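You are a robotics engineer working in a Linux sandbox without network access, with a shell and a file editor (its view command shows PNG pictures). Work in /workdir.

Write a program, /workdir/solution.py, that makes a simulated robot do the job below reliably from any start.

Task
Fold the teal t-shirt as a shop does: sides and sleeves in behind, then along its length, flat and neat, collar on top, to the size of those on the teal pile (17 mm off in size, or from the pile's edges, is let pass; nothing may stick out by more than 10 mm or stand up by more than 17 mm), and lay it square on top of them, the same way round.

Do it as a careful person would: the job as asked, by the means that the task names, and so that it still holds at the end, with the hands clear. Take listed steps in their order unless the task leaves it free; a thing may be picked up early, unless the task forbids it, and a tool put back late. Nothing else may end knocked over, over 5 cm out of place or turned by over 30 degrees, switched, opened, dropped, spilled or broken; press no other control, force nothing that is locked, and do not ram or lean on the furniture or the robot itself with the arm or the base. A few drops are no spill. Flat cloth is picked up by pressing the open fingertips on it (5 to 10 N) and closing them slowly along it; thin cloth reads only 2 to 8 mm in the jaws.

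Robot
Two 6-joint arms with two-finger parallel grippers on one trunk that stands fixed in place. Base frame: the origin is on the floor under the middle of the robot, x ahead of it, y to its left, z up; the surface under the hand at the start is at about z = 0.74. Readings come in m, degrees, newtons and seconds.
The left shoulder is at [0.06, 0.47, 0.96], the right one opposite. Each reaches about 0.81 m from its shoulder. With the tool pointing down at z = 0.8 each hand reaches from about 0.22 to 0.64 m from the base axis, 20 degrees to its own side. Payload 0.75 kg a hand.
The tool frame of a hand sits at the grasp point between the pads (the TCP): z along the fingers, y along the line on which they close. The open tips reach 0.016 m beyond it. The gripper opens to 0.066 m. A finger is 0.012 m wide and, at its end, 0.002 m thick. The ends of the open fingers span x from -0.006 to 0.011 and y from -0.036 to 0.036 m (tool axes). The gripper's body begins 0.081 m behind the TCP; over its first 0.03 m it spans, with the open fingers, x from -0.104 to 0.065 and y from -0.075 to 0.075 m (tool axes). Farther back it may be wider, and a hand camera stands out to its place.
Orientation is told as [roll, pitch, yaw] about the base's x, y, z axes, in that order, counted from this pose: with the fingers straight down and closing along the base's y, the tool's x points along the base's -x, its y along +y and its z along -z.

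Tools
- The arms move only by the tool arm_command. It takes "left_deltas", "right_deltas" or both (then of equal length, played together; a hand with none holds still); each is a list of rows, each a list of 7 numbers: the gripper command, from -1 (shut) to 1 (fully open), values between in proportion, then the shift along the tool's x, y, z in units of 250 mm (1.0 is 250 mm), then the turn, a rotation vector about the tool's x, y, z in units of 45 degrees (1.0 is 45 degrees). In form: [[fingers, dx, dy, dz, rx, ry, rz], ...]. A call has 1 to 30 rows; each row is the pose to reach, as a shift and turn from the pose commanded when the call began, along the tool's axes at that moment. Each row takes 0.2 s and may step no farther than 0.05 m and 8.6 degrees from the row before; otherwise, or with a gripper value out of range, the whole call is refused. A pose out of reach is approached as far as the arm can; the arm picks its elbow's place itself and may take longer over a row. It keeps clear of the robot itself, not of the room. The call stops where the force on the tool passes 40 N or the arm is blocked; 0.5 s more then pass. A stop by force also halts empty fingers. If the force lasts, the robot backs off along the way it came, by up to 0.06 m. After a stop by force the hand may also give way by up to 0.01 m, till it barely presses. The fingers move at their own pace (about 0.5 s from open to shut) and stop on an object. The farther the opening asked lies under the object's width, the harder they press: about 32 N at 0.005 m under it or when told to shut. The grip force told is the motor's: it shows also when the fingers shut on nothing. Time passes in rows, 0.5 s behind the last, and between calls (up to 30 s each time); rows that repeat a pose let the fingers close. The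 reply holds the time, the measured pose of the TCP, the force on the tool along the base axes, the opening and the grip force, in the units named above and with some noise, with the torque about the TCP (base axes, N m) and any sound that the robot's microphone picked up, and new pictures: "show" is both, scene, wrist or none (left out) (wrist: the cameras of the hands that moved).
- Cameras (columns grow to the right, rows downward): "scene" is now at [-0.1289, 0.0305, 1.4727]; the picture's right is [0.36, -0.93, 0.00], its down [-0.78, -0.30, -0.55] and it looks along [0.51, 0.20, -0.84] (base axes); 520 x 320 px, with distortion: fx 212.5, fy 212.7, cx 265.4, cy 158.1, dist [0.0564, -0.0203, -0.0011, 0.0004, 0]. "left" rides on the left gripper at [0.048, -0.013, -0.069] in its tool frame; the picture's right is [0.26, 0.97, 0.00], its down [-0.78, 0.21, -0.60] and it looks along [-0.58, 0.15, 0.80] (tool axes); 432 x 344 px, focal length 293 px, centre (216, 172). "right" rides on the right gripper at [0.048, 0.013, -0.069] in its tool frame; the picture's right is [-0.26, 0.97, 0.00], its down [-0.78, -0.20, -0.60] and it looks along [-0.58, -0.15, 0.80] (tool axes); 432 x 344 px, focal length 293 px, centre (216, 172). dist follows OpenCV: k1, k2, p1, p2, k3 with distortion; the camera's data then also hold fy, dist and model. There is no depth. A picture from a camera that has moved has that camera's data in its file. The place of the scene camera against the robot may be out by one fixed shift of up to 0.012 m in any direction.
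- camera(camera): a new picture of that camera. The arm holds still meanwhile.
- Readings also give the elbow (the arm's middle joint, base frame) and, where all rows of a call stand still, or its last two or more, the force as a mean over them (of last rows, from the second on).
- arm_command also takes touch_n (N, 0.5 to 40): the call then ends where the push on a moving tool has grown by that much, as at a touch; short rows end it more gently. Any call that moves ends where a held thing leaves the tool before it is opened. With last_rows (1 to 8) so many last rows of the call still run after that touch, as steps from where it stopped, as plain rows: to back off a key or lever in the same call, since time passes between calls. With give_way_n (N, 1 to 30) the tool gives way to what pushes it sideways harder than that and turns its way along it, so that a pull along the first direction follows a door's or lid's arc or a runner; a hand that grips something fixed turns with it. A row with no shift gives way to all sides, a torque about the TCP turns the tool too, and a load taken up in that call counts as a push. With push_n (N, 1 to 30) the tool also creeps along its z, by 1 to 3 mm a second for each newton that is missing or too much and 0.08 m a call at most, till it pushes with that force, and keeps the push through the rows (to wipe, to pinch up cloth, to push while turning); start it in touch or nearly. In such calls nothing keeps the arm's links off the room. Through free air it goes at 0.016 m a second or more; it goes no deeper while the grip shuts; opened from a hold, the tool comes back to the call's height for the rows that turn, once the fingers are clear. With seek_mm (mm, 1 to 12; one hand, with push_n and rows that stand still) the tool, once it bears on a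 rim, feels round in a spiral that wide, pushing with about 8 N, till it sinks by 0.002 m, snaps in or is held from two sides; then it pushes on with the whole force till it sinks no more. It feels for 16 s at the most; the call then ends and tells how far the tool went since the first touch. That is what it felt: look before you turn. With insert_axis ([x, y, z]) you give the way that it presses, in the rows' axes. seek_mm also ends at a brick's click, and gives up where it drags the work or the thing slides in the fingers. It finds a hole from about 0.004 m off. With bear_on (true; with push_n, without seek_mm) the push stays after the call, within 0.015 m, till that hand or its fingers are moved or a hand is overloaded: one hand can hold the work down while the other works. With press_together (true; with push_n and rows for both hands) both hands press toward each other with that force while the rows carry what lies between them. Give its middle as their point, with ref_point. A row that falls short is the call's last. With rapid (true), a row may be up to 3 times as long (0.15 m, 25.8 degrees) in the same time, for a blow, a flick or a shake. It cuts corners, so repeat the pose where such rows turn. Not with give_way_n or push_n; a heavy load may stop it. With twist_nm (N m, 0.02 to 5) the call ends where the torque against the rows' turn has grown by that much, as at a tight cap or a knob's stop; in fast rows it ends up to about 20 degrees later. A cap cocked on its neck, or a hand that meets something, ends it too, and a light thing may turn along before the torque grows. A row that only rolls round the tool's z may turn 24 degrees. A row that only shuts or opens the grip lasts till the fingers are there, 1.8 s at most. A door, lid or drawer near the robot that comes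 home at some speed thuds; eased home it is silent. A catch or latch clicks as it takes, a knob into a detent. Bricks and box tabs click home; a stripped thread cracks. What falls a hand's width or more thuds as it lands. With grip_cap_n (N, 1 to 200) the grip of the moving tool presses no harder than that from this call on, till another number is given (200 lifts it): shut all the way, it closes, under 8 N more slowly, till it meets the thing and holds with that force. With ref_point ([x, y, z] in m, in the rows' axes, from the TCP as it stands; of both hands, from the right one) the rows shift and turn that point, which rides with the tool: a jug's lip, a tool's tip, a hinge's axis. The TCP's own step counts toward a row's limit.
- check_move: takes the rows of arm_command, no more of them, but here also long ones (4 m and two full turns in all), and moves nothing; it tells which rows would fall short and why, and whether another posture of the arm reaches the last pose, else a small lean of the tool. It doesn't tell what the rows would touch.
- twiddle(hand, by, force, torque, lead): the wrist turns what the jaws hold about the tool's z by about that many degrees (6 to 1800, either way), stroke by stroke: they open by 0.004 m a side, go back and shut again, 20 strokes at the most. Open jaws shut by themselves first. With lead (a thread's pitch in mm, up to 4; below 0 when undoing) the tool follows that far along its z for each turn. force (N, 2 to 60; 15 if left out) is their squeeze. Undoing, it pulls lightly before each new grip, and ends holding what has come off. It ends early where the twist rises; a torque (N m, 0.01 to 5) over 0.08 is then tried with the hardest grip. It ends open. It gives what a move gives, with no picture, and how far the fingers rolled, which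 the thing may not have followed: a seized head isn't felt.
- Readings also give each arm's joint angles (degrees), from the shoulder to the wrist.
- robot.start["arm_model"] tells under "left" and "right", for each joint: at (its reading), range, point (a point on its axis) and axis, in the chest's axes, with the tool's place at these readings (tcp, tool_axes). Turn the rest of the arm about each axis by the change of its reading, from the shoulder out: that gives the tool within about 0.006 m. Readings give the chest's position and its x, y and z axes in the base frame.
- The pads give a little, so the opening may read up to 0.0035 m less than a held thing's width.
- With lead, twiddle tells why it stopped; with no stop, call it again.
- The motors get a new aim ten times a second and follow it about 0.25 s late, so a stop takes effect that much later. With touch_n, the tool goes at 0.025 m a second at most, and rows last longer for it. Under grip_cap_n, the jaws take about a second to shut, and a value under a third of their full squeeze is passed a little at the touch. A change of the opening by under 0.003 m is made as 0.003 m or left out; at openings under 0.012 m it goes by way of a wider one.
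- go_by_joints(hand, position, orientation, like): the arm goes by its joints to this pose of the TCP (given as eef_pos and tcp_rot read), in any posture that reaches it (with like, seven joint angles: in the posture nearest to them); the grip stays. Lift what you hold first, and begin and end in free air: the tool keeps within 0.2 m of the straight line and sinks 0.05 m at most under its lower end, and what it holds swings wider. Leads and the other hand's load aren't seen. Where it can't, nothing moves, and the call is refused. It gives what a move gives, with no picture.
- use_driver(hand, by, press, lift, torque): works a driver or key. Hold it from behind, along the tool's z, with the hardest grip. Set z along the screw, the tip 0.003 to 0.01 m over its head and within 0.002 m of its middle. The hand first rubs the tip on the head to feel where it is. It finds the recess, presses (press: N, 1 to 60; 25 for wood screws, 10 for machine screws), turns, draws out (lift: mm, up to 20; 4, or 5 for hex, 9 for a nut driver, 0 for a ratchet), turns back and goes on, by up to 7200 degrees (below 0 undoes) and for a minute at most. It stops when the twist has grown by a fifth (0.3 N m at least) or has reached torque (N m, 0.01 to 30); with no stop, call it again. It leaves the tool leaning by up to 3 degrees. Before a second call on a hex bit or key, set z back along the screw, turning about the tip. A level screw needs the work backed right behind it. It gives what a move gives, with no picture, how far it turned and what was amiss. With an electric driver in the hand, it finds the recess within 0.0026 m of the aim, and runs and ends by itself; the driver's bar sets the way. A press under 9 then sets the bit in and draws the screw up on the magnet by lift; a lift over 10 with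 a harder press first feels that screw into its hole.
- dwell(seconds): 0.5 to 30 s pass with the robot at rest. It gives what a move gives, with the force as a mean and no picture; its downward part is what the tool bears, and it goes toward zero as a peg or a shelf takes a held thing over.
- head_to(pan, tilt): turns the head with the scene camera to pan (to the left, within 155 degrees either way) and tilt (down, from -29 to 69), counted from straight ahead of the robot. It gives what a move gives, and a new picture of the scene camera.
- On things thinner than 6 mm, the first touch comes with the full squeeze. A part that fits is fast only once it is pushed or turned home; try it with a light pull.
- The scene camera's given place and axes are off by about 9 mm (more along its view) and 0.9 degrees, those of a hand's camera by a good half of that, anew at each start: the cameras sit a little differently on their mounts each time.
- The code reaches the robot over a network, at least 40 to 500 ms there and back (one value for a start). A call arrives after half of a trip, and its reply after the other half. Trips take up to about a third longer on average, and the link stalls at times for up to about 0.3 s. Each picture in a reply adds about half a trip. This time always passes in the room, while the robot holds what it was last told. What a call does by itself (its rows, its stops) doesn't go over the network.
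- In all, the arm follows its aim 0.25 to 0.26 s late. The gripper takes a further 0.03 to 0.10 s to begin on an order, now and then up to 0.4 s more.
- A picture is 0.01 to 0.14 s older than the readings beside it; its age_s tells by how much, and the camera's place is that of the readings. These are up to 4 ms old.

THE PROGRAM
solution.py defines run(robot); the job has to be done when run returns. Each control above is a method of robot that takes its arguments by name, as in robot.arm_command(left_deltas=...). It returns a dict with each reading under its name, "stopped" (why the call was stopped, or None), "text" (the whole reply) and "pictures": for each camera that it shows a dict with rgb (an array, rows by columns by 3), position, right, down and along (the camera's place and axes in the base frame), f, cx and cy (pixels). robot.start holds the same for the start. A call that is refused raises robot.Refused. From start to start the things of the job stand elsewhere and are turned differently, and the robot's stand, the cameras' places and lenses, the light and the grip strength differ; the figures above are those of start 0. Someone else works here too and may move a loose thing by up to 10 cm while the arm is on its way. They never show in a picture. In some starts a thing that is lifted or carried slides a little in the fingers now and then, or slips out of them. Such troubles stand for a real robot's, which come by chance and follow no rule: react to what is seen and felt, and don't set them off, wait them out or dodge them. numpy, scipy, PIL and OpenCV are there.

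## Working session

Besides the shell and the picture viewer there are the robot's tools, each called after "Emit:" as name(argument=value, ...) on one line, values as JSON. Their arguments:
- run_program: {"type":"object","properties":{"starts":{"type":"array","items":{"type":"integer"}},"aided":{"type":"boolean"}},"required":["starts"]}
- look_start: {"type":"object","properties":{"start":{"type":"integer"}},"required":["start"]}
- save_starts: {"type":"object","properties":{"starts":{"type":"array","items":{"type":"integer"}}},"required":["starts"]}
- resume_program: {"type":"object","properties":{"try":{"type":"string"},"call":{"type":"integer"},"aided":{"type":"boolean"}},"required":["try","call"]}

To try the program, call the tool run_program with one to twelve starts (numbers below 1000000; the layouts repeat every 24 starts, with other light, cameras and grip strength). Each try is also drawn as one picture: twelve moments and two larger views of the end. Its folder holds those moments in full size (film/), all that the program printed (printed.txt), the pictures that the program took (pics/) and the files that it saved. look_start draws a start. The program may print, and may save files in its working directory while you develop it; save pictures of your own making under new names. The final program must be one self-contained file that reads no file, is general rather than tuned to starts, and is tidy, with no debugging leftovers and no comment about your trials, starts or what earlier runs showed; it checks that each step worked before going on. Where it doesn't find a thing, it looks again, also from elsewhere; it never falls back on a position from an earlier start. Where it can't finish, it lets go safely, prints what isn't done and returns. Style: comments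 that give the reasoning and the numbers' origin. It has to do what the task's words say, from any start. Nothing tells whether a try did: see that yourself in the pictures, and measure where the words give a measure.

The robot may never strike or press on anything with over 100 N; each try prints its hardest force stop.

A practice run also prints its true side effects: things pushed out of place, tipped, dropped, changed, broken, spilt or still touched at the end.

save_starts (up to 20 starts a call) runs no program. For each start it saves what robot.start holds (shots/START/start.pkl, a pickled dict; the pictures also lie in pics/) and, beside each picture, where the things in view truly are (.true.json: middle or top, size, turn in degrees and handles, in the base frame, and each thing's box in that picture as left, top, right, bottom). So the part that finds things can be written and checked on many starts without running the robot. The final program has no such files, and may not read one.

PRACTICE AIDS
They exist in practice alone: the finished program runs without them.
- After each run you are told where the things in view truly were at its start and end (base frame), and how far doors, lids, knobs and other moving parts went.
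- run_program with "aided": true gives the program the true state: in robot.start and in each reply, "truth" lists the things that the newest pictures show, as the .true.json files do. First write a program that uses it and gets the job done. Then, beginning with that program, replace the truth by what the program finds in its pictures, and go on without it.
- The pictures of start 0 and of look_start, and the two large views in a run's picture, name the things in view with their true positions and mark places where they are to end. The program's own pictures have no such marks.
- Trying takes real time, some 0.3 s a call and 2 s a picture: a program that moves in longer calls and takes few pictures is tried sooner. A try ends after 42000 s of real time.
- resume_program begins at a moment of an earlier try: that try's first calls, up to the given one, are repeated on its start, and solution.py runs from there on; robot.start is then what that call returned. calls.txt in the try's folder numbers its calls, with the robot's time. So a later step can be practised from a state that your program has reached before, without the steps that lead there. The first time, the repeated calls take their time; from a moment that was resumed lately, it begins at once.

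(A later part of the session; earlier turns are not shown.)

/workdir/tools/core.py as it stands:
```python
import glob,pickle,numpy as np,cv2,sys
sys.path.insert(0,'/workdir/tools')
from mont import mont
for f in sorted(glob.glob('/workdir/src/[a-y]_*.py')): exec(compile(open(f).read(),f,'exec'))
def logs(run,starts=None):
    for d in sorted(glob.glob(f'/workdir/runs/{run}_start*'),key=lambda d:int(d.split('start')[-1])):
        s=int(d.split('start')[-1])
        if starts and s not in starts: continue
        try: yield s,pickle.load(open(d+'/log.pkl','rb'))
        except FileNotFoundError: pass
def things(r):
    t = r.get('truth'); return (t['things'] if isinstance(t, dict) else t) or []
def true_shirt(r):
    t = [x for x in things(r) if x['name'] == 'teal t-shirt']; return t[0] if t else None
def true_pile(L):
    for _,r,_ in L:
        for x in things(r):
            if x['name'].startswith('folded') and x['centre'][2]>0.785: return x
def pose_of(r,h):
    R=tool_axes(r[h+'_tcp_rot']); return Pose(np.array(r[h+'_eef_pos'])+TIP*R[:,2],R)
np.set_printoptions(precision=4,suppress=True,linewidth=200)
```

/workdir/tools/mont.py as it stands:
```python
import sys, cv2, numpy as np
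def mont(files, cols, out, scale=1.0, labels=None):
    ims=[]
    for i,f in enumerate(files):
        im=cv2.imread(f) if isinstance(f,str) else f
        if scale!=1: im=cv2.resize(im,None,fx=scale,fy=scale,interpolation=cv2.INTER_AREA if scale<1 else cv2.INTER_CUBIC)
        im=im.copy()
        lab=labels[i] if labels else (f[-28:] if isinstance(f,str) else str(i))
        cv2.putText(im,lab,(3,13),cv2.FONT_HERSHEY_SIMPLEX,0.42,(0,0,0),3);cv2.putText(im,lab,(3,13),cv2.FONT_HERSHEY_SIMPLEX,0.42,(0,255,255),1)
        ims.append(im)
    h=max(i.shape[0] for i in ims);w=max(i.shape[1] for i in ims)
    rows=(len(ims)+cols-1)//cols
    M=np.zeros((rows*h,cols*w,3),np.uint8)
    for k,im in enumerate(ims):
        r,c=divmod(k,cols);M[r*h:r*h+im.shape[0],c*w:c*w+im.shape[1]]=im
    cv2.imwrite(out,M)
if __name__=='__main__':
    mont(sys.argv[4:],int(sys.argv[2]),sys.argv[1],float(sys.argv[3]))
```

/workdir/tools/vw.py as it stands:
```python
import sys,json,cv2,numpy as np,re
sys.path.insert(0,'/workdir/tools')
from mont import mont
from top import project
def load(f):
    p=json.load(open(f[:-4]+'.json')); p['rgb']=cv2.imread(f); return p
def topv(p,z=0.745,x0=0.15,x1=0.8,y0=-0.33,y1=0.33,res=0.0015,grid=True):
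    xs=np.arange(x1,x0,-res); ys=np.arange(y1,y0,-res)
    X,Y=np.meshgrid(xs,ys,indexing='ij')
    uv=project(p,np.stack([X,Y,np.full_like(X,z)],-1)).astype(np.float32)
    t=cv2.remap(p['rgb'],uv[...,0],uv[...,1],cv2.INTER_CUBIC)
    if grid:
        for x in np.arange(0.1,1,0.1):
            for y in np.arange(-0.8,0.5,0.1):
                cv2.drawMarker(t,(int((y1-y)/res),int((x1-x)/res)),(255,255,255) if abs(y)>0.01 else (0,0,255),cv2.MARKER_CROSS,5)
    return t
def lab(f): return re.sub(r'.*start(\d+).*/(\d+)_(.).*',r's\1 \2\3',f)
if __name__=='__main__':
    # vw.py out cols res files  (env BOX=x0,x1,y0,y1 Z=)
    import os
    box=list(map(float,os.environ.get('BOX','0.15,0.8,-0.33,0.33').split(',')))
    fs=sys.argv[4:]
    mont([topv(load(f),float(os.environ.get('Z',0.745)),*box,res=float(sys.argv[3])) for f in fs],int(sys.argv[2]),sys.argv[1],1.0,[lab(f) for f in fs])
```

View /tmp/a.png

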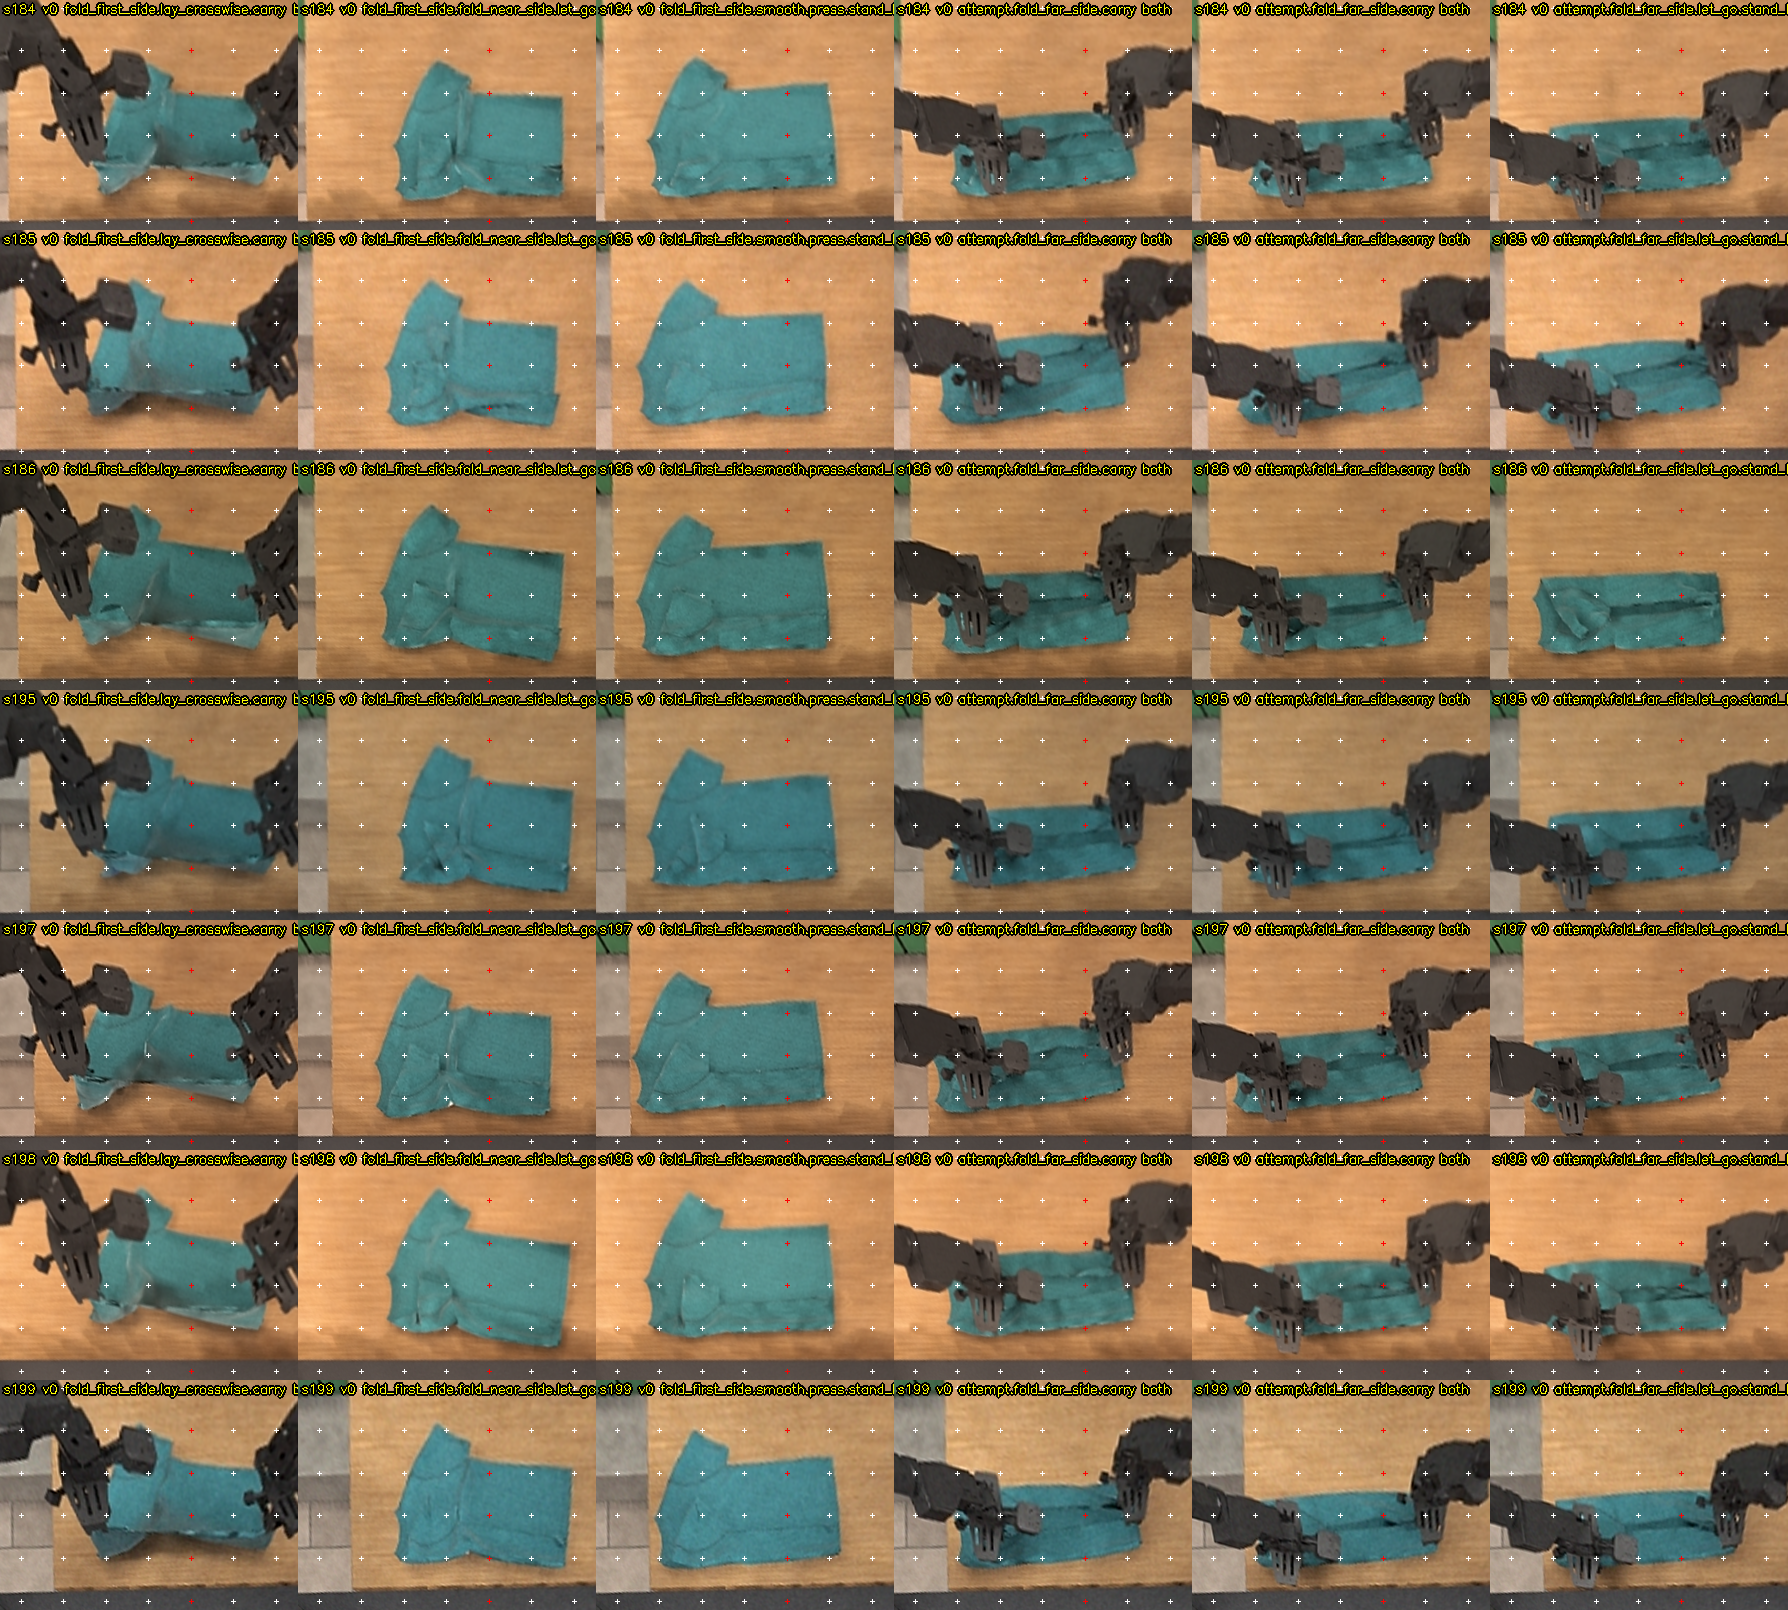

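```bash
cd /workdir; python3 - <<'EOF'
exec(open('tools/core.py').read())
import re
for s,L in logs('084'):
    for i,(t,r,c) in enumerate(L):
        if 'reach' in r.get('text','') and ('let_go' in t or s in (186,187,192,193,194,196)):
            print(s,i,t,r['stopped'],[l for l in r['text'].split('\n') if 'reach' in l])
EOF
grep -h -B0 -A1 "body_frame" runs/084_*/log.txt | grep -B1 half_folded | grep body; echo; grep -h -A1 "body_frame" runs/073_*/log.txt | grep -B1 "half_folded -> True" | grep body; grep -H "MISHAP\|PAT\|LOOK\|NUDGE" runs/084_*/log.txt | sed 's/runs.084_start//; s/.log.txt//' | awk -F: '{if($1!=p){printf "\n%s: ",$1;p=$1}; printf "%s; ",$2}'; echo; python3 tools/y7.py 084 all
```

```text
184 37 attempt.fold_far_side.let_go.stand_back both None ["left hand out of reach, approached as far as the arm can: row 3 (row 3: the arm would meet the robot's body; short by 0.006 m and 0.0 degrees)"]
185 37 attempt.fold_far_side.let_go.stand_back both None ["left hand out of reach, approached as far as the arm can: row 3 (row 3: the arm would meet the robot's body; short by 0.004 m and 0.0 degrees)"]
187 39 attempt.g.look_down right None ['right hand out of reach, approached as far as the arm can: row 1 (row 1: joint 3 at its end (1 is at the shoulder); short by 0.008 m and 4.0 degrees)']
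192 38 attempt.g.look_down right None ['right hand out of reach, approached as far as the arm can: row 13 (row 13: the arm is stretched; short by 0.007 m and 1.0 degrees)']
193 38 attempt.g.look_down right None ['right hand out of reach, approached as far as the arm can: row 13 (row 13: the arm is stretched; short by 0.004 m and 1.0 degrees)']
195 37 attempt.fold_far_side.let_go.stand_back both None ["left hand out of reach, approached as far as the arm can: row 3 (row 3: the arm would meet the robot's body; short by 0.007 m and 0.0 degrees)"]
196 19 fold_first_side.attempt.pinch_open_side.pinch both None ["left hand out of reach, approached as far as the arm can: row 1 (row 1: the arm would meet the robot's body; short by 0.003 m and 0.0 degrees)"]
196 24 fold_first_side.attempt.pinch_open_side.pinch left None ["left hand out of reach, approached as far as the arm can: row 1 (row 1: the arm would meet the robot's body; short by 0.004 m and 0.0 degrees)"]
197 37 attempt.fold_far_side.let_go.stand_back both None ["left hand out of reach, approached as far as the arm can: row 3 (row 3: the arm would meet the robot's body; short by 0.004 m and 0.0 degrees)"]
197 41 attempt.put_down.let_go.stand_back both None ["left hand out of reach, approached as far as the arm can: row 3 (row 3: the arm would meet the robot's body; short by 0.003 m and 0.0 degrees)"]
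198 37 attempt.fold_far_side.let_go.stand_back both None ["left hand out of reach, approached as far as the arm can: row 3 (row 3: the arm would meet the robot's body; short by 0.017 m and 0.0 degrees)"]
199 42 attempt.fold_far_side.let_go.stand_back both None ["left hand out of reach, approached as far as the arm can: row 2 (row 2: the arm would meet the robot's body; short by 0.008 m and 0.0 degrees)"]
  > body_frame -> F(0.344,0.334,-86.2) 0.4396
  > body_frame -> F(0.354,0.336,-88.0) 0.4391
  > body_frame -> F(0.343,0.339,-86.3) 0.4439
  > body_frame -> F(0.334,0.330,-85.6) 0.4387
  > body_frame -> F(0.341,0.333,-86.4) 0.4428
  > body_frame -> F(0.351,0.334,-87.5) 0.4398
  > body_frame -> F(0.362,0.336,-89.6) 0.4401
  > body_frame -> F(0.340,0.338,-85.8) 0.4427
  > body_frame -> F(0.353,0.330,-88.0) 0.4384
  > body_frame -> F(0.337,0.335,-85.4) 0.4427
  > body_frame -> F(0.354,0.336,-87.8) 0.4411
  > body_frame -> F(0.349,0.333,-86.9) 0.444

  > body_frame -> F(0.352,0.338,-87.4) 0.4456
  > body_frame -> F(0.343,0.337,-85.6) 0.4434
  > body_frame -> F(0.358,0.338,-88.1) 0.4462
  > body_frame -> F(0.343,0.338,-86.2) 0.4489
  > body_frame -> F(0.345,0.333,-86.6) 0.4411
  > body_frame -> F(0.347,0.337,-87.0) 0.4454
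  > body_frame -> F(0.351,0.337,-87.2) 0.4426
  > body_frame -> F(0.349,0.328,-87.8) 0.4324
  > body_frame -> F(0.363,0.339,-89.0) 0.4441
  > body_frame -> F(0.351,0.347,-86.9) 0.4519
  > body_frame -> F(0.357,0.326,-88.3) 0.4346

184: MISHAP pinch a corner cannot be reached; MISHAP pinch a corner cannot be reached; 
185: MISHAP pinch a corner cannot be reached; MISHAP pinch a corner cannot be reached; 
186: LOOK laid [-6.0, -10.0] [237.0, 195.0]; LOOK pat [-4.0, -11.0] [236.0, 194.0]; PAT (0.08, 0.04) 32; PAT (0.08, -0.04) 32; PAT (0.055, 0) 32; PAT (0.0, 0.04) 33; PAT (0, -0.04) 33; PAT (-0.055, 0.04) 33; PAT (-0.055, -0.04) 31; PAT (-0.095, 0) 30; LOOK more [-5.0, -11.0] [241.0, 197.0]; NUDGE 0.012; LOOK nudged [-6.0, -11.0] [240.0, 197.0]; 
187: LOOK laid [2.0, 7.0] [246.0, 214.0]; LOOK pat [-1.0, 7.0] [249.0, 213.0]; PAT (0.08, 0.04) 35; PAT (0.08, -0.04) 34; PAT (0.055, 0) 34; PAT (0.0, 0.04) 35; PAT (0, -0.04) 34; PAT (-0.055, 0.04) 34; PAT (-0.055, -0.04) 34; PAT (-0.095, 0) 33; LOOK more [-1.0, 6.0] [249.0, 214.0]; NUDGE -0.012; LOOK nudged [-1.0, 3.0] [248.0, 216.0]; 
192: LOOK laid [-14.0, 8.0] [230.0, 190.0]; LOOK pat [-13.0, 9.0] [233.0, 191.0]; PAT (0.08, 0.04) 33; PAT (0.08, -0.04) 32; PAT (0.055, 0) 32; PAT (0.0, 0.04) 32; PAT (0, -0.04) 32; PAT (-0.055, 0.04) 32; PAT (-0.055, -0.04) 32; PAT (-0.095, 0) 33; LOOK more [-14.0, 9.0] [234.0, 192.0]; NUDGE -0.012; LOOK nudged [-15.0, 9.0] [233.0, 192.0]; 
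193: LOOK laid [-15.0, -1.0] [231.0, 209.0]; LOOK pat [-14.0, -2.0] [233.0, 208.0]; PAT (0.08, 0.04) 32; PAT (0.08, -0.04) 32; PAT (0.055, 0) 32; PAT (0.0, 0.04) 32; PAT (0, -0.04) 30; PAT (-0.055, 0.04) 30; PAT (-0.055, -0.04) 29; PAT (-0.095, 0) 29; LOOK more [-16.0, -2.0] [232.0, 207.0]; NUDGE 0.012; LOOK nudged [-15.0, -2.0] [233.0, 207.0]; 
194: LOOK laid [-10.0, 8.0] [228.0, 194.0]; LOOK pat [-10.0, 8.0] [231.0, 195.0]; PAT (0.08, 0.04) 36; PAT (0.08, -0.04) 37; PAT (0.055, 0) 33; PAT (0.0, 0.04) 33; PAT (0, -0.04) 32; PAT (-0.055, 0.04) 32; PAT (-0.055, -0.04) 32; PAT (-0.095, 0) 32; LOOK more [-11.0, 8.0] [233.0, 193.0]; NUDGE -0.012; LOOK nudged [-12.0, 6.0] [231.0, 192.0]; 
195: MISHAP pinch a corner cannot be reached; MISHAP pinch a corner cannot be reached; 
196: LOOK laid [-3.0, -5.0] [235.0, 210.0]; LOOK pat [-3.0, -5.0] [236.0, 209.0]; PAT (0.08, 0.04) 30; PAT (0.08, -0.04) 29; PAT (0.055, 0) 29; PAT (0.0, 0.04) 29; PAT (0, -0.04) 29; PAT (-0.055, 0.04) 31; PAT (-0.055, -0.04) 31; PAT (-0.095, 0) 31; LOOK more [-4.0, -5.0] [237.0, 207.0]; NUDGE 0.012; LOOK nudged [-4.0, -6.0] [236.0, 208.0]; 
197: MISHAP strip the sides do not lie folded in; MISHAP strip the sides do not lie folded in; 
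198: MISHAP pinch a corner cannot be reached; MISHAP pinch a corner cannot be reached; 
199: MISHAP pinch a corner cannot be reached; MISHAP pinch a corner cannot be reached; 
084 186 73 top -23 size [216 179] mid [-3 -3] over -2 print [0. 0. 0.] L [-94 -94 -10  -9  -8  -8  -9  -9 -36] R [-10  -7  -6  -4  -3  -2  -3  -3 -37]
084 186 85 top 40 size [237 195] mid [ -6 -10] over 13 print [ 11. -16.  -5.] L [ -7 -10 -14 -12 -12 -12 -12 -13 -23] R [  1   5   9  13  12   8   6   2 -20]
084 186 97 top 33 size [236 194] mid [ -4 -11] over 14 print [  9. -17.  -4.] L [ -9 -11 -14 -13 -13 -13 -13 -13 -24] R [ -1   7  10  13  13   7   8   5 -17]
084 186 111 top 30 size [240 197] mid [ -6 -12] over 16 print [  5. -21.  -5.] L [ -8 -10 -14 -12 -12 -11 -13 -12 -27] R [  1   4   9  13  14  12  11   7 -14]
084 186 117 top 30 size [240 197] mid [ -6 -12] over 16 print [  6. -19.  -5.] L [ -8 -10 -14 -13 -12 -12 -13 -13 -27] R [  1   7   9  13  14  11  10   7 -14]
084 187 73 top -21 size [219 180] mid [-2 -3] over -1 print [0. 0. 0.] L [-11  -8  -8  -8  -8  -8  -9  -9 -26] R [-11  -7  -6  -5  -3  -2  -2  -1 -33]
084 187 85 top 37 size [246 215] mid [2 7] over 19 print [11. -9. -4.] L [ 1  8 16 11  5 11 19 18  2] R [-15  -9  -8  -5  -2   3  -1  -2 -12]
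084 187 97 top 35 size [249 214] mid [-1  7] over 20 print [  9. -12.  -4.] L [ 1  8 16 11  5 12 19 18  0] R [-15  -9  -8  -4  -2   4  -1  -1 -11]
084 187 111 top 33 size [249 213] mid [-1  6] over 18 print [  7. -14.  -4.] L [ 2  9 15  9  3 13 18 16 -6] R [-15 -10  -8  -4  -2   5   0   1 -10]
084 187 117 top 33 size [248 215] mid [0 4] over 17 print [  8. -15.  -4.] L [ 1  8  9  3 -4  6 17 14 -6] R [-15  -9  -8  -2   0   8   4   3  -8]
084 192 67 top -27 size [217 179] mid [-4 -1] over -2 print [0. 0. 0.] L [-13  -9  -9  -7  -7  -7  -7  -7 -34] R [-11  -8  -8  -6  -5  -4  -5  -5 -37]
084 192 79 top 39 size [230 190] mid [-14   8] over 14 print [ 1. 10.  4.] L [  1   0   2   4   6   8   7   5 -26] R [-11  -9 -11  -9  -8  -7  -8  -8 -45]
084 192 91 top 33 size [234 191] mid [-13   8] over 15 print [-1.  8.  4.] L [ -2  -1   1   4   6   9   8   5 -26] R [-12  -9 -10  -9  -8  -7  -8  -8 -44]
084 192 105 top 33 size [234 192] mid [-14   9] over 17 print [-4.  4.  3.] L [ -2  -3   0   5   6   9   9   5 -27] R [-11  -8  -9  -9  -9  -7  -8  -8 -44]
084 192 111 top 33 size [232 191] mid [-15   9] over 17 print [-5.  2.  3.] L [ -2  -3   0   4   7   9   9   4 -30] R [-12  -9 -10 -10  -9  -8  -8  -8 -45]
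084 193 73 top -22 size [214 178] mid [-3 -4] over -2 print [0. 0. 0.] L [-15 -12 -11 -10 -10 -10 -10 -10 -39] R [-10  -7  -6  -4  -4  -2  -2  -3 -37]
084 193 85 top 36 size [231 208] mid [-15  -1] over 16 print [-3. 16.  6.] L [ -5  -5  -3   1   3   7   9   2 -26] R [ -6   0   1   7  10   8   0  -6 -43]
084 193 97 top 32 size [232 207] mid [-15  -1] over 16 print [-5. 14.  7.] L [ -7  -6  -3   2   2   6   7   4 -20] R [ -6   1   2   7  10   8   1  -6 -43]
084 193 111 top 29 size [232 207] mid [-16  -2] over 18 print [-8. 11.  7.] L [ -8  -7  -4   2   2   6   7   4 -22] R [ -6   1   4   8  10   9   2  -5 -43]
084 193 117 top 29 size [233 207] mid [-15  -2] over 18 print [-7. 14.  7.] L [ -7  -6  -2   0  -1   6   7   5 -21] R [ -6   1   4   9  10   9   3  -5 -43]
084 194 79 top -23 size [218 180] mid [-3 -3] over -1 print [0. 0. 0.] L [-13 -10 -10  -8  -8  -8  -8  -9 -33] R [-10  -6  -6  -3  -3  -1  -2  -1 -35]
084 194 91 top 40 size [227 194] mid [-10   7] over 10 print [ 5. 15.  7.] L [  0  -4   0   3   5   8  10   9 -44] R [ -8  -7  -7  -7  -6  -5  -5  -5 -42]
084 194 103 top 36 size [231 195] mid [-10   8] over 11 print [ 2. 15.  8.] L [ -3  -3   0   3   6   8  10   9 -44] R [ -9  -8  -7  -7  -6  -5  -5  -6 -42]
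084 194 117 top 32 size [232 193] mid [-11   7] over 12 print [-0.  9.  7.] L [ -3  -2   0   3   5   7   8   8 -44] R [ -9  -8  -6  -6  -6  -5  -6  -6 -42]
084 194 123 top 31 size [230 192] mid [-12   6] over 12 print [-1.  9.  7.] L [ -3  -2  -1   2   4   6   7   6 -44] R [ -9  -8  -5  -5  -6  -5  -5  -5 -42]
084 196 88 top -28 size [215 253] mid [-2 32] over 64 print [0. 0. 0.] L [-11  -8 -10  -9  64  63  63  62  62] R [-10  -5  -4  -2  -1   0   0   0 -36]
084 196 100 top 36 size [234 209] mid [-3 -5] over 15 print [ 15. -17.   7.] L [ -1   3  -3  -8 -14 -11   4  -3 -28] R [ 4  4  6  8  9 15 14  4 -4]
084 196 112 top 30 size [235 209] mid [-4 -5] over 15 print [ 13. -18.   7.] L [  1   3  -3  -8 -14 -11   3  -5 -32] R [ 3  4  6  7  9 15 12  5 -4]
084 196 126 top 31 size [237 207] mid [-4 -5] over 14 print [ 11. -22.   6.] L [  0  -5  -9 -14 -20 -12   3  -5 -32] R [ 4  5  6  8 10 14 12  7 -4]
084 196 132 top 31 size [236 208] mid [-4 -5] over 15 print [ 12. -22.   6.] L [ -4  -8 -14 -18 -24   4   2  -6 -32] R [ 5  5  7  9 10 15 13  7 -3]
```

View /tmp/a.png

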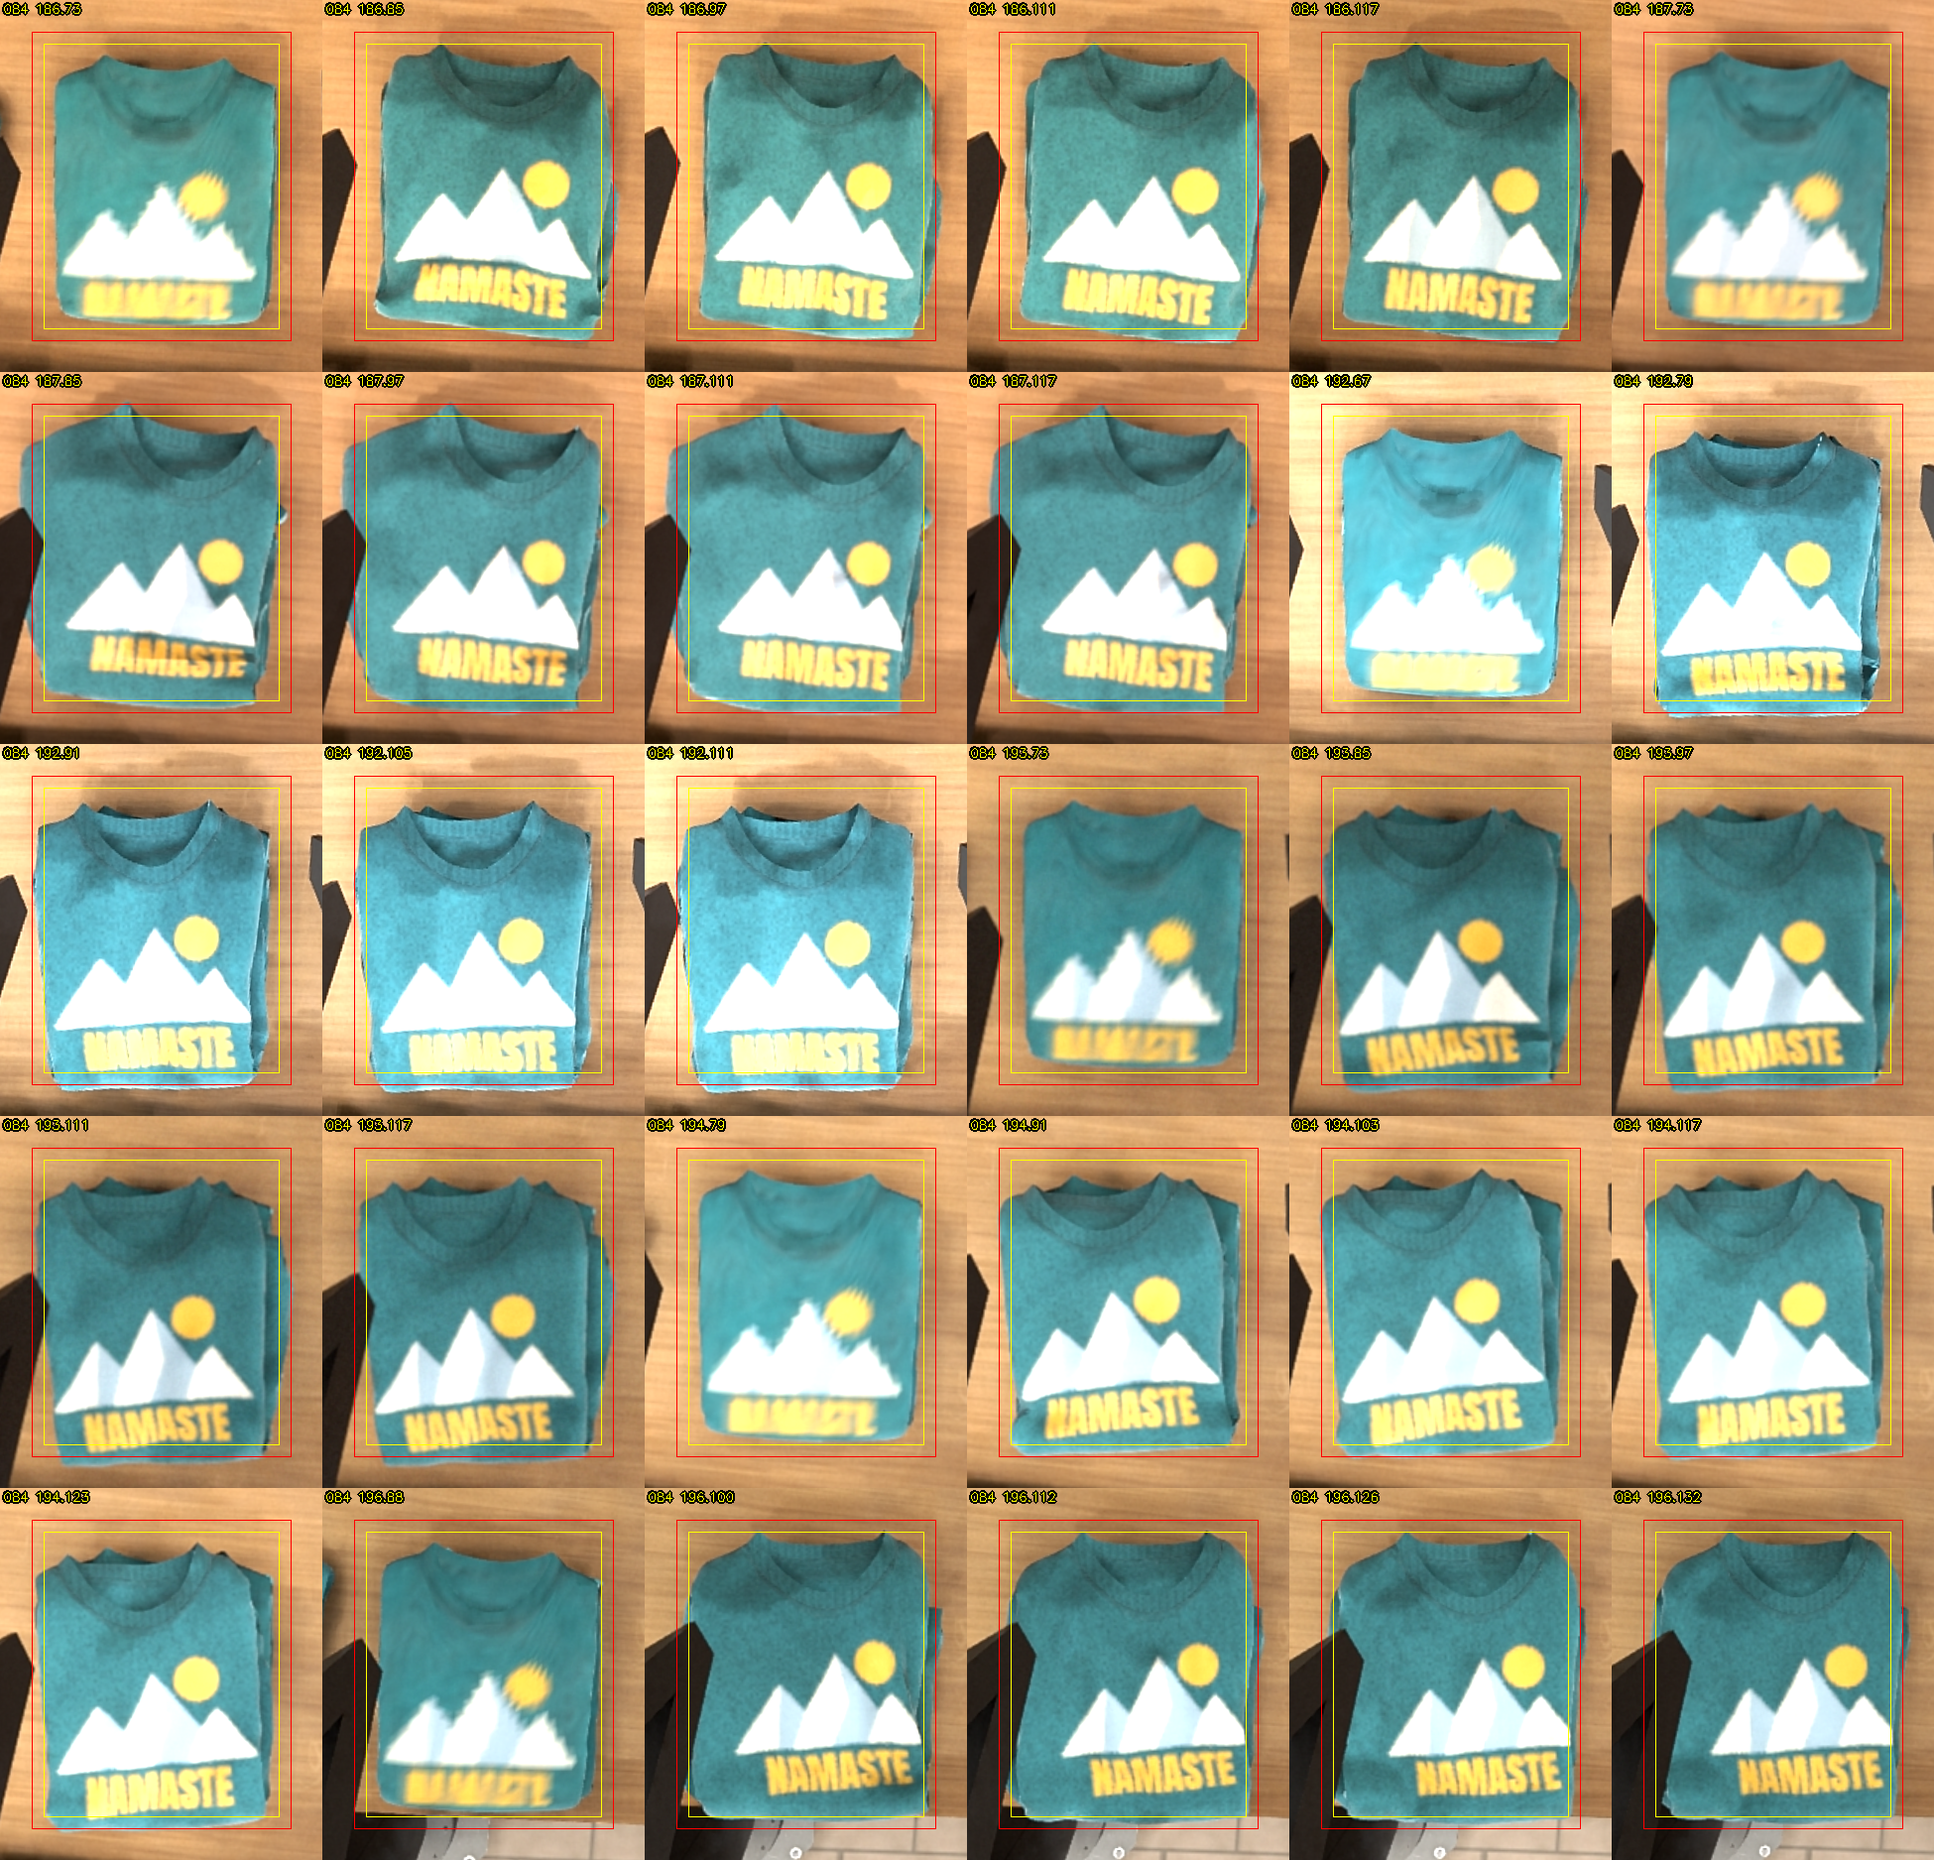

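```bash
cd /workdir; python3 tools/u4.py 084 186,187,192,193,194,196; cp /tmp/a.png /tmp/u4.png; python3 tools/y6.py 084; python3 tools/y2.py 084; grep -H "TELL laid" runs/084*/log.txt; CROP=130,40,400,260 python3 tools/pics.py /tmp/b.png 5 1.4 084 's:fold_length.let_go:-1,s:stage.slide.press.stand_back:-1,s:turn_onto_pile.carry:0,s:turn_onto_pile.carry:-1,s:turn_onto_pile.let_go:-1' 186,187,192,196
```

```text
186 strip len 414 W [178 181 178 169 163 167 169 169 168 166 164 161] near [ 83  89  89  85  81  88  91  94  95  97  99 100]
186 stage len 217 W [181 180 186 191 193 189  71] near [90 91 93 96 96 93 71]
186 laid len 236 W [178 184 186 190 185 184 178] near [86 90 93 97 95 90 85]
187 strip len 415 W [173 175 174 172 170 172 170 168 165 155 153 152] near [85 88 87 87 85 86 85 83 78 69 69 70]
187 stage len 227 W [186 188 191 187 185 180 159] near [91 92 95 96 95 92 87]
187 laid len 244 W [203 207 199 191 195 192 178] near [ 99 101 100  99  97  97  93]
192 strip len 410 W [165 166 164 162 160 160 160 161 162 163 163 162] near [83 83 82 81 80 80 81 83 85 86 86 86]
192 stage len 219 W [175 174 178 183 183 178 128] near [88 87 90 92 91 88 77]
192 laid len 231 W [188 190 187 183 181 181 172] near [94 95 94 92 90 92 85]
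193 strip len 403 W [164 167 168 164 162 160 162 163 162 161 157 152] near [81 84 85 82 80 80 83 84 84 84 84 83]
193 stage len 215 W [176 178 180 184 186 181   0] near [87 90 92 93 92 89  0]
193 laid len 231 W [191 203 203 196 186 182 168] near [ 84  98 102  98  92  89  80]
194 strip len 403 W [155 166 169 169 169 168 171 171 169 167 165 160] near [79 83 85 85 85 84 86 88 90 91 92 92]
194 stage len 210 W [173 175 180 184 188 185   0] near [88 89 90 93 94 93  0]
194 laid len 224 W [194 192 189 185 181 180 176] near [97 95 94 92 90 89 84]
196 strip len 423 W [168 180 182 183 179 174 174 174 175 177 179 182] near [85 89 91 92 90 87 87 88 89 91 93 96]
196 stage len 225 W [212 211 213 212 207 199 187] near [109 106 106 106 105 102  97]
196 laid len 244 W [185 207 191 185 189 192 199] near [83 95 95 94 95 94 97]
084 186 grip [-16  -6  -5] release [30  0  1] scene pile err [ 3 -7  1] | crease [-101    0] collar [99 -3] crease turn -4 pile moved [0 0]
084 187 grip [-15   6   2] release [30  8  2] scene pile err [ 1 -2  1] | crease [-98  10] collar [92 20] crease turn -3 pile moved [0 0]
084 192 grip [-13   1  -3] release [28  6  3] scene pile err [ 0 -1  1] | crease [-111    7] collar [85 14] crease turn 1 pile moved [0 0]
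084 193 grip [-17   3  -1] release [29  6  1] scene pile err [ 0 -1  1] | crease [-119   -3] collar [84 17] crease turn 4 pile moved [0 0]
084 194 grip [-18  -6   1] release [33  2  0] scene pile err [-1  0  0] | crease [-111    0] collar [82 27] crease turn 5 pile moved [0 0]
084 196 grip [-25  -2   0] release [32  2  1] scene pile err [ 6 -3  1] | crease [-98  -3] collar [96  3] crease turn -1 pile moved [-1  0]
[ -17.5   -0.8   -1.2   30.4    4.1    1.4 -106.3    1.7   89.7   13.1    0.3] [ 3.9  4.4  2.3  1.7  2.6  0.8  7.9  4.9  6.5 10.3  3.4]
[[-0.35  0.68 -0.32  0.27 -0.03]
 [-0.08  0.52 -0.26  0.37 -0.04]
 [ 0.06  0.17 -0.39  0.72  0.38]
 [ 0.42 -0.39  0.21  0.07  0.09]
 [-0.22  0.64 -0.47  0.54  0.12]
 [-0.25  0.53 -0.27  0.06 -0.08]]
084 184 ([0, 165, 166, 166, 164, 149], -7) ([25, 104, 168, 168, 166, 132], -7) | tip/true at pinch 316 312 217 218 | at end 22 23 18 / 95 95 79
084 185 ([0, 168, 166, 160, 162, 161], -2) ([30, 118, 111, 162, 162, 150], 56) | tip/true at pinch 313 308 201 202 | at end 13 16 15 / 99 99 93
084 186 ([0, 163, 169, 169, 167, 133], -3) ([177, 166, 173, 171, 172, 165], -3) | tip/true at pinch 312 308 223 223 | at end 33 48 39 / 96 99 95
084 187 ([0, 166, 169, 162, 156, 149], -10) ([167, 169, 170, 166, 159, 153], -9) | tip/true at pinch 307 304 194 198 | at end 28 30 25 / 115 120 109
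084 192 ([0, 168, 162, 166, 167, 166], 0) ([170, 168, 165, 164, 165, 162], -2) | tip/true at pinch 319 315 212 212 | at end 23 25 18 / 101 101 93
084 193 ([0, 167, 165, 167, 161, 147], -1) ([171, 169, 167, 167, 165, 153], -1) | tip/true at pinch 319 315 219 220 | at end 33 26 12 / 104 108 97
084 194 ([0, 166, 171, 163, 156, 150], -4) ([167, 169, 171, 169, 160, 148], -4) | tip/true at pinch 314 309 221 221 | at end 23 28 33 / 89 89 80
084 195 ([163, 169, 166, 165, 157, 139], -5) ([107, 95, 167, 163, 161, 151], -6) | tip/true at pinch 319 316 222 223 | at end 23 27 23 / 97 95 80
084 196 ([91, 116, 94, 176, 189, 183], 0) ([184, 184, 179, 177, 189, 183], 0) | tip/true at pinch 295 294 173 175 | at end 65 61 58 / 158 163 166
084 197 ([0, 164, 166, 165, 162, 148], -3) ([22, 104, 168, 166, 164, 129], -3) | tip/true at pinch 316 312 215 216 | at end 23 26 23 / 98 101 92
084 198 ([0, 168, 166, 160, 149, 143], -6) ([20, 119, 109, 159, 149, 133], 52) | tip/true at pinch 318 313 216 218 | at end 6 11 6 / 82 80 64
084 199 ([0, 102, 171, 167, 163, 130], -7) ([33, 108, 173, 169, 165, 133], -7) | tip/true at pinch 314 308 227 227 | at end 3 12 10 / 63 64 60
runs/084_start186/log.txt:TELL laid [0.373, -0.181, 0.792] -88.0 [[-95, 85, 13], [-107, -85, 33], [97, -82, 3], [102, 75, 12]] 0.842
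runs/084_start186/log.txt:TELL laid [0.373, -0.181, 0.792] -88.0 [[-95, 85, 13], [-107, -85, 33], [97, -82, 3], [102, 75, 12]] 0.842
runs/084_start187/log.txt:TELL laid [0.372, -0.191, 0.792] -87.0 [[-102, -74, 28], [100, -83, 7], [84, 123, -8], [-94, 93, 14]] 0.839
runs/084_start187/log.txt:TELL laid [0.372, -0.191, 0.792] -87.0 [[-102, -74, 28], [100, -83, 7], [84, 123, -8], [-94, 93, 14]] 0.839
runs/084_start192/log.txt:TELL laid [0.374, -0.193, 0.792] -92.0 [[-112, 87, 23], [-110, -74, 24], [88, -75, 4], [82, 104, 8]] 0.841
runs/084_start192/log.txt:TELL laid [0.374, -0.193, 0.792] -92.0 [[-112, 87, 23], [-110, -74, 24], [88, -75, 4], [82, 104, 8]] 0.841
runs/084_start193/log.txt:TELL laid [0.374, -0.19, 0.792] -88.0 [[-124, 76, 25], [-113, -83, 22], [89, -66, 11], [79, 100, 10]] 0.838
runs/084_start193/log.txt:TELL laid [0.374, -0.19, 0.792] -88.0 [[-124, 76, 25], [-113, -83, 22], [89, -66, 11], [79, 100, 10]] 0.838
runs/084_start194/log.txt:TELL laid [0.381, -0.18, 0.792] -87.0 [[-119, 82, 22], [-103, -82, 23], [87, -51, 19], [77, 105, 9]] 0.842
runs/084_start194/log.txt:TELL laid [0.381, -0.18, 0.792] -87.0 [[-119, 82, 22], [-103, -82, 23], [87, -51, 19], [77, 105, 9]] 0.842
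runs/084_start196/log.txt:TELL laid [0.365, -0.186, 0.792] -89.0 [[-95, 93, 10], [-100, -99, 29], [107, -88, -4], [85, 95, 5]] 0.838
runs/084_start196/log.txt:TELL laid [0.365, -0.186, 0.792] -89.0 [[-95, 93, 10], [-100, -99, 29], [107, -88, -4], [85, 95, 5]] 0.838
```

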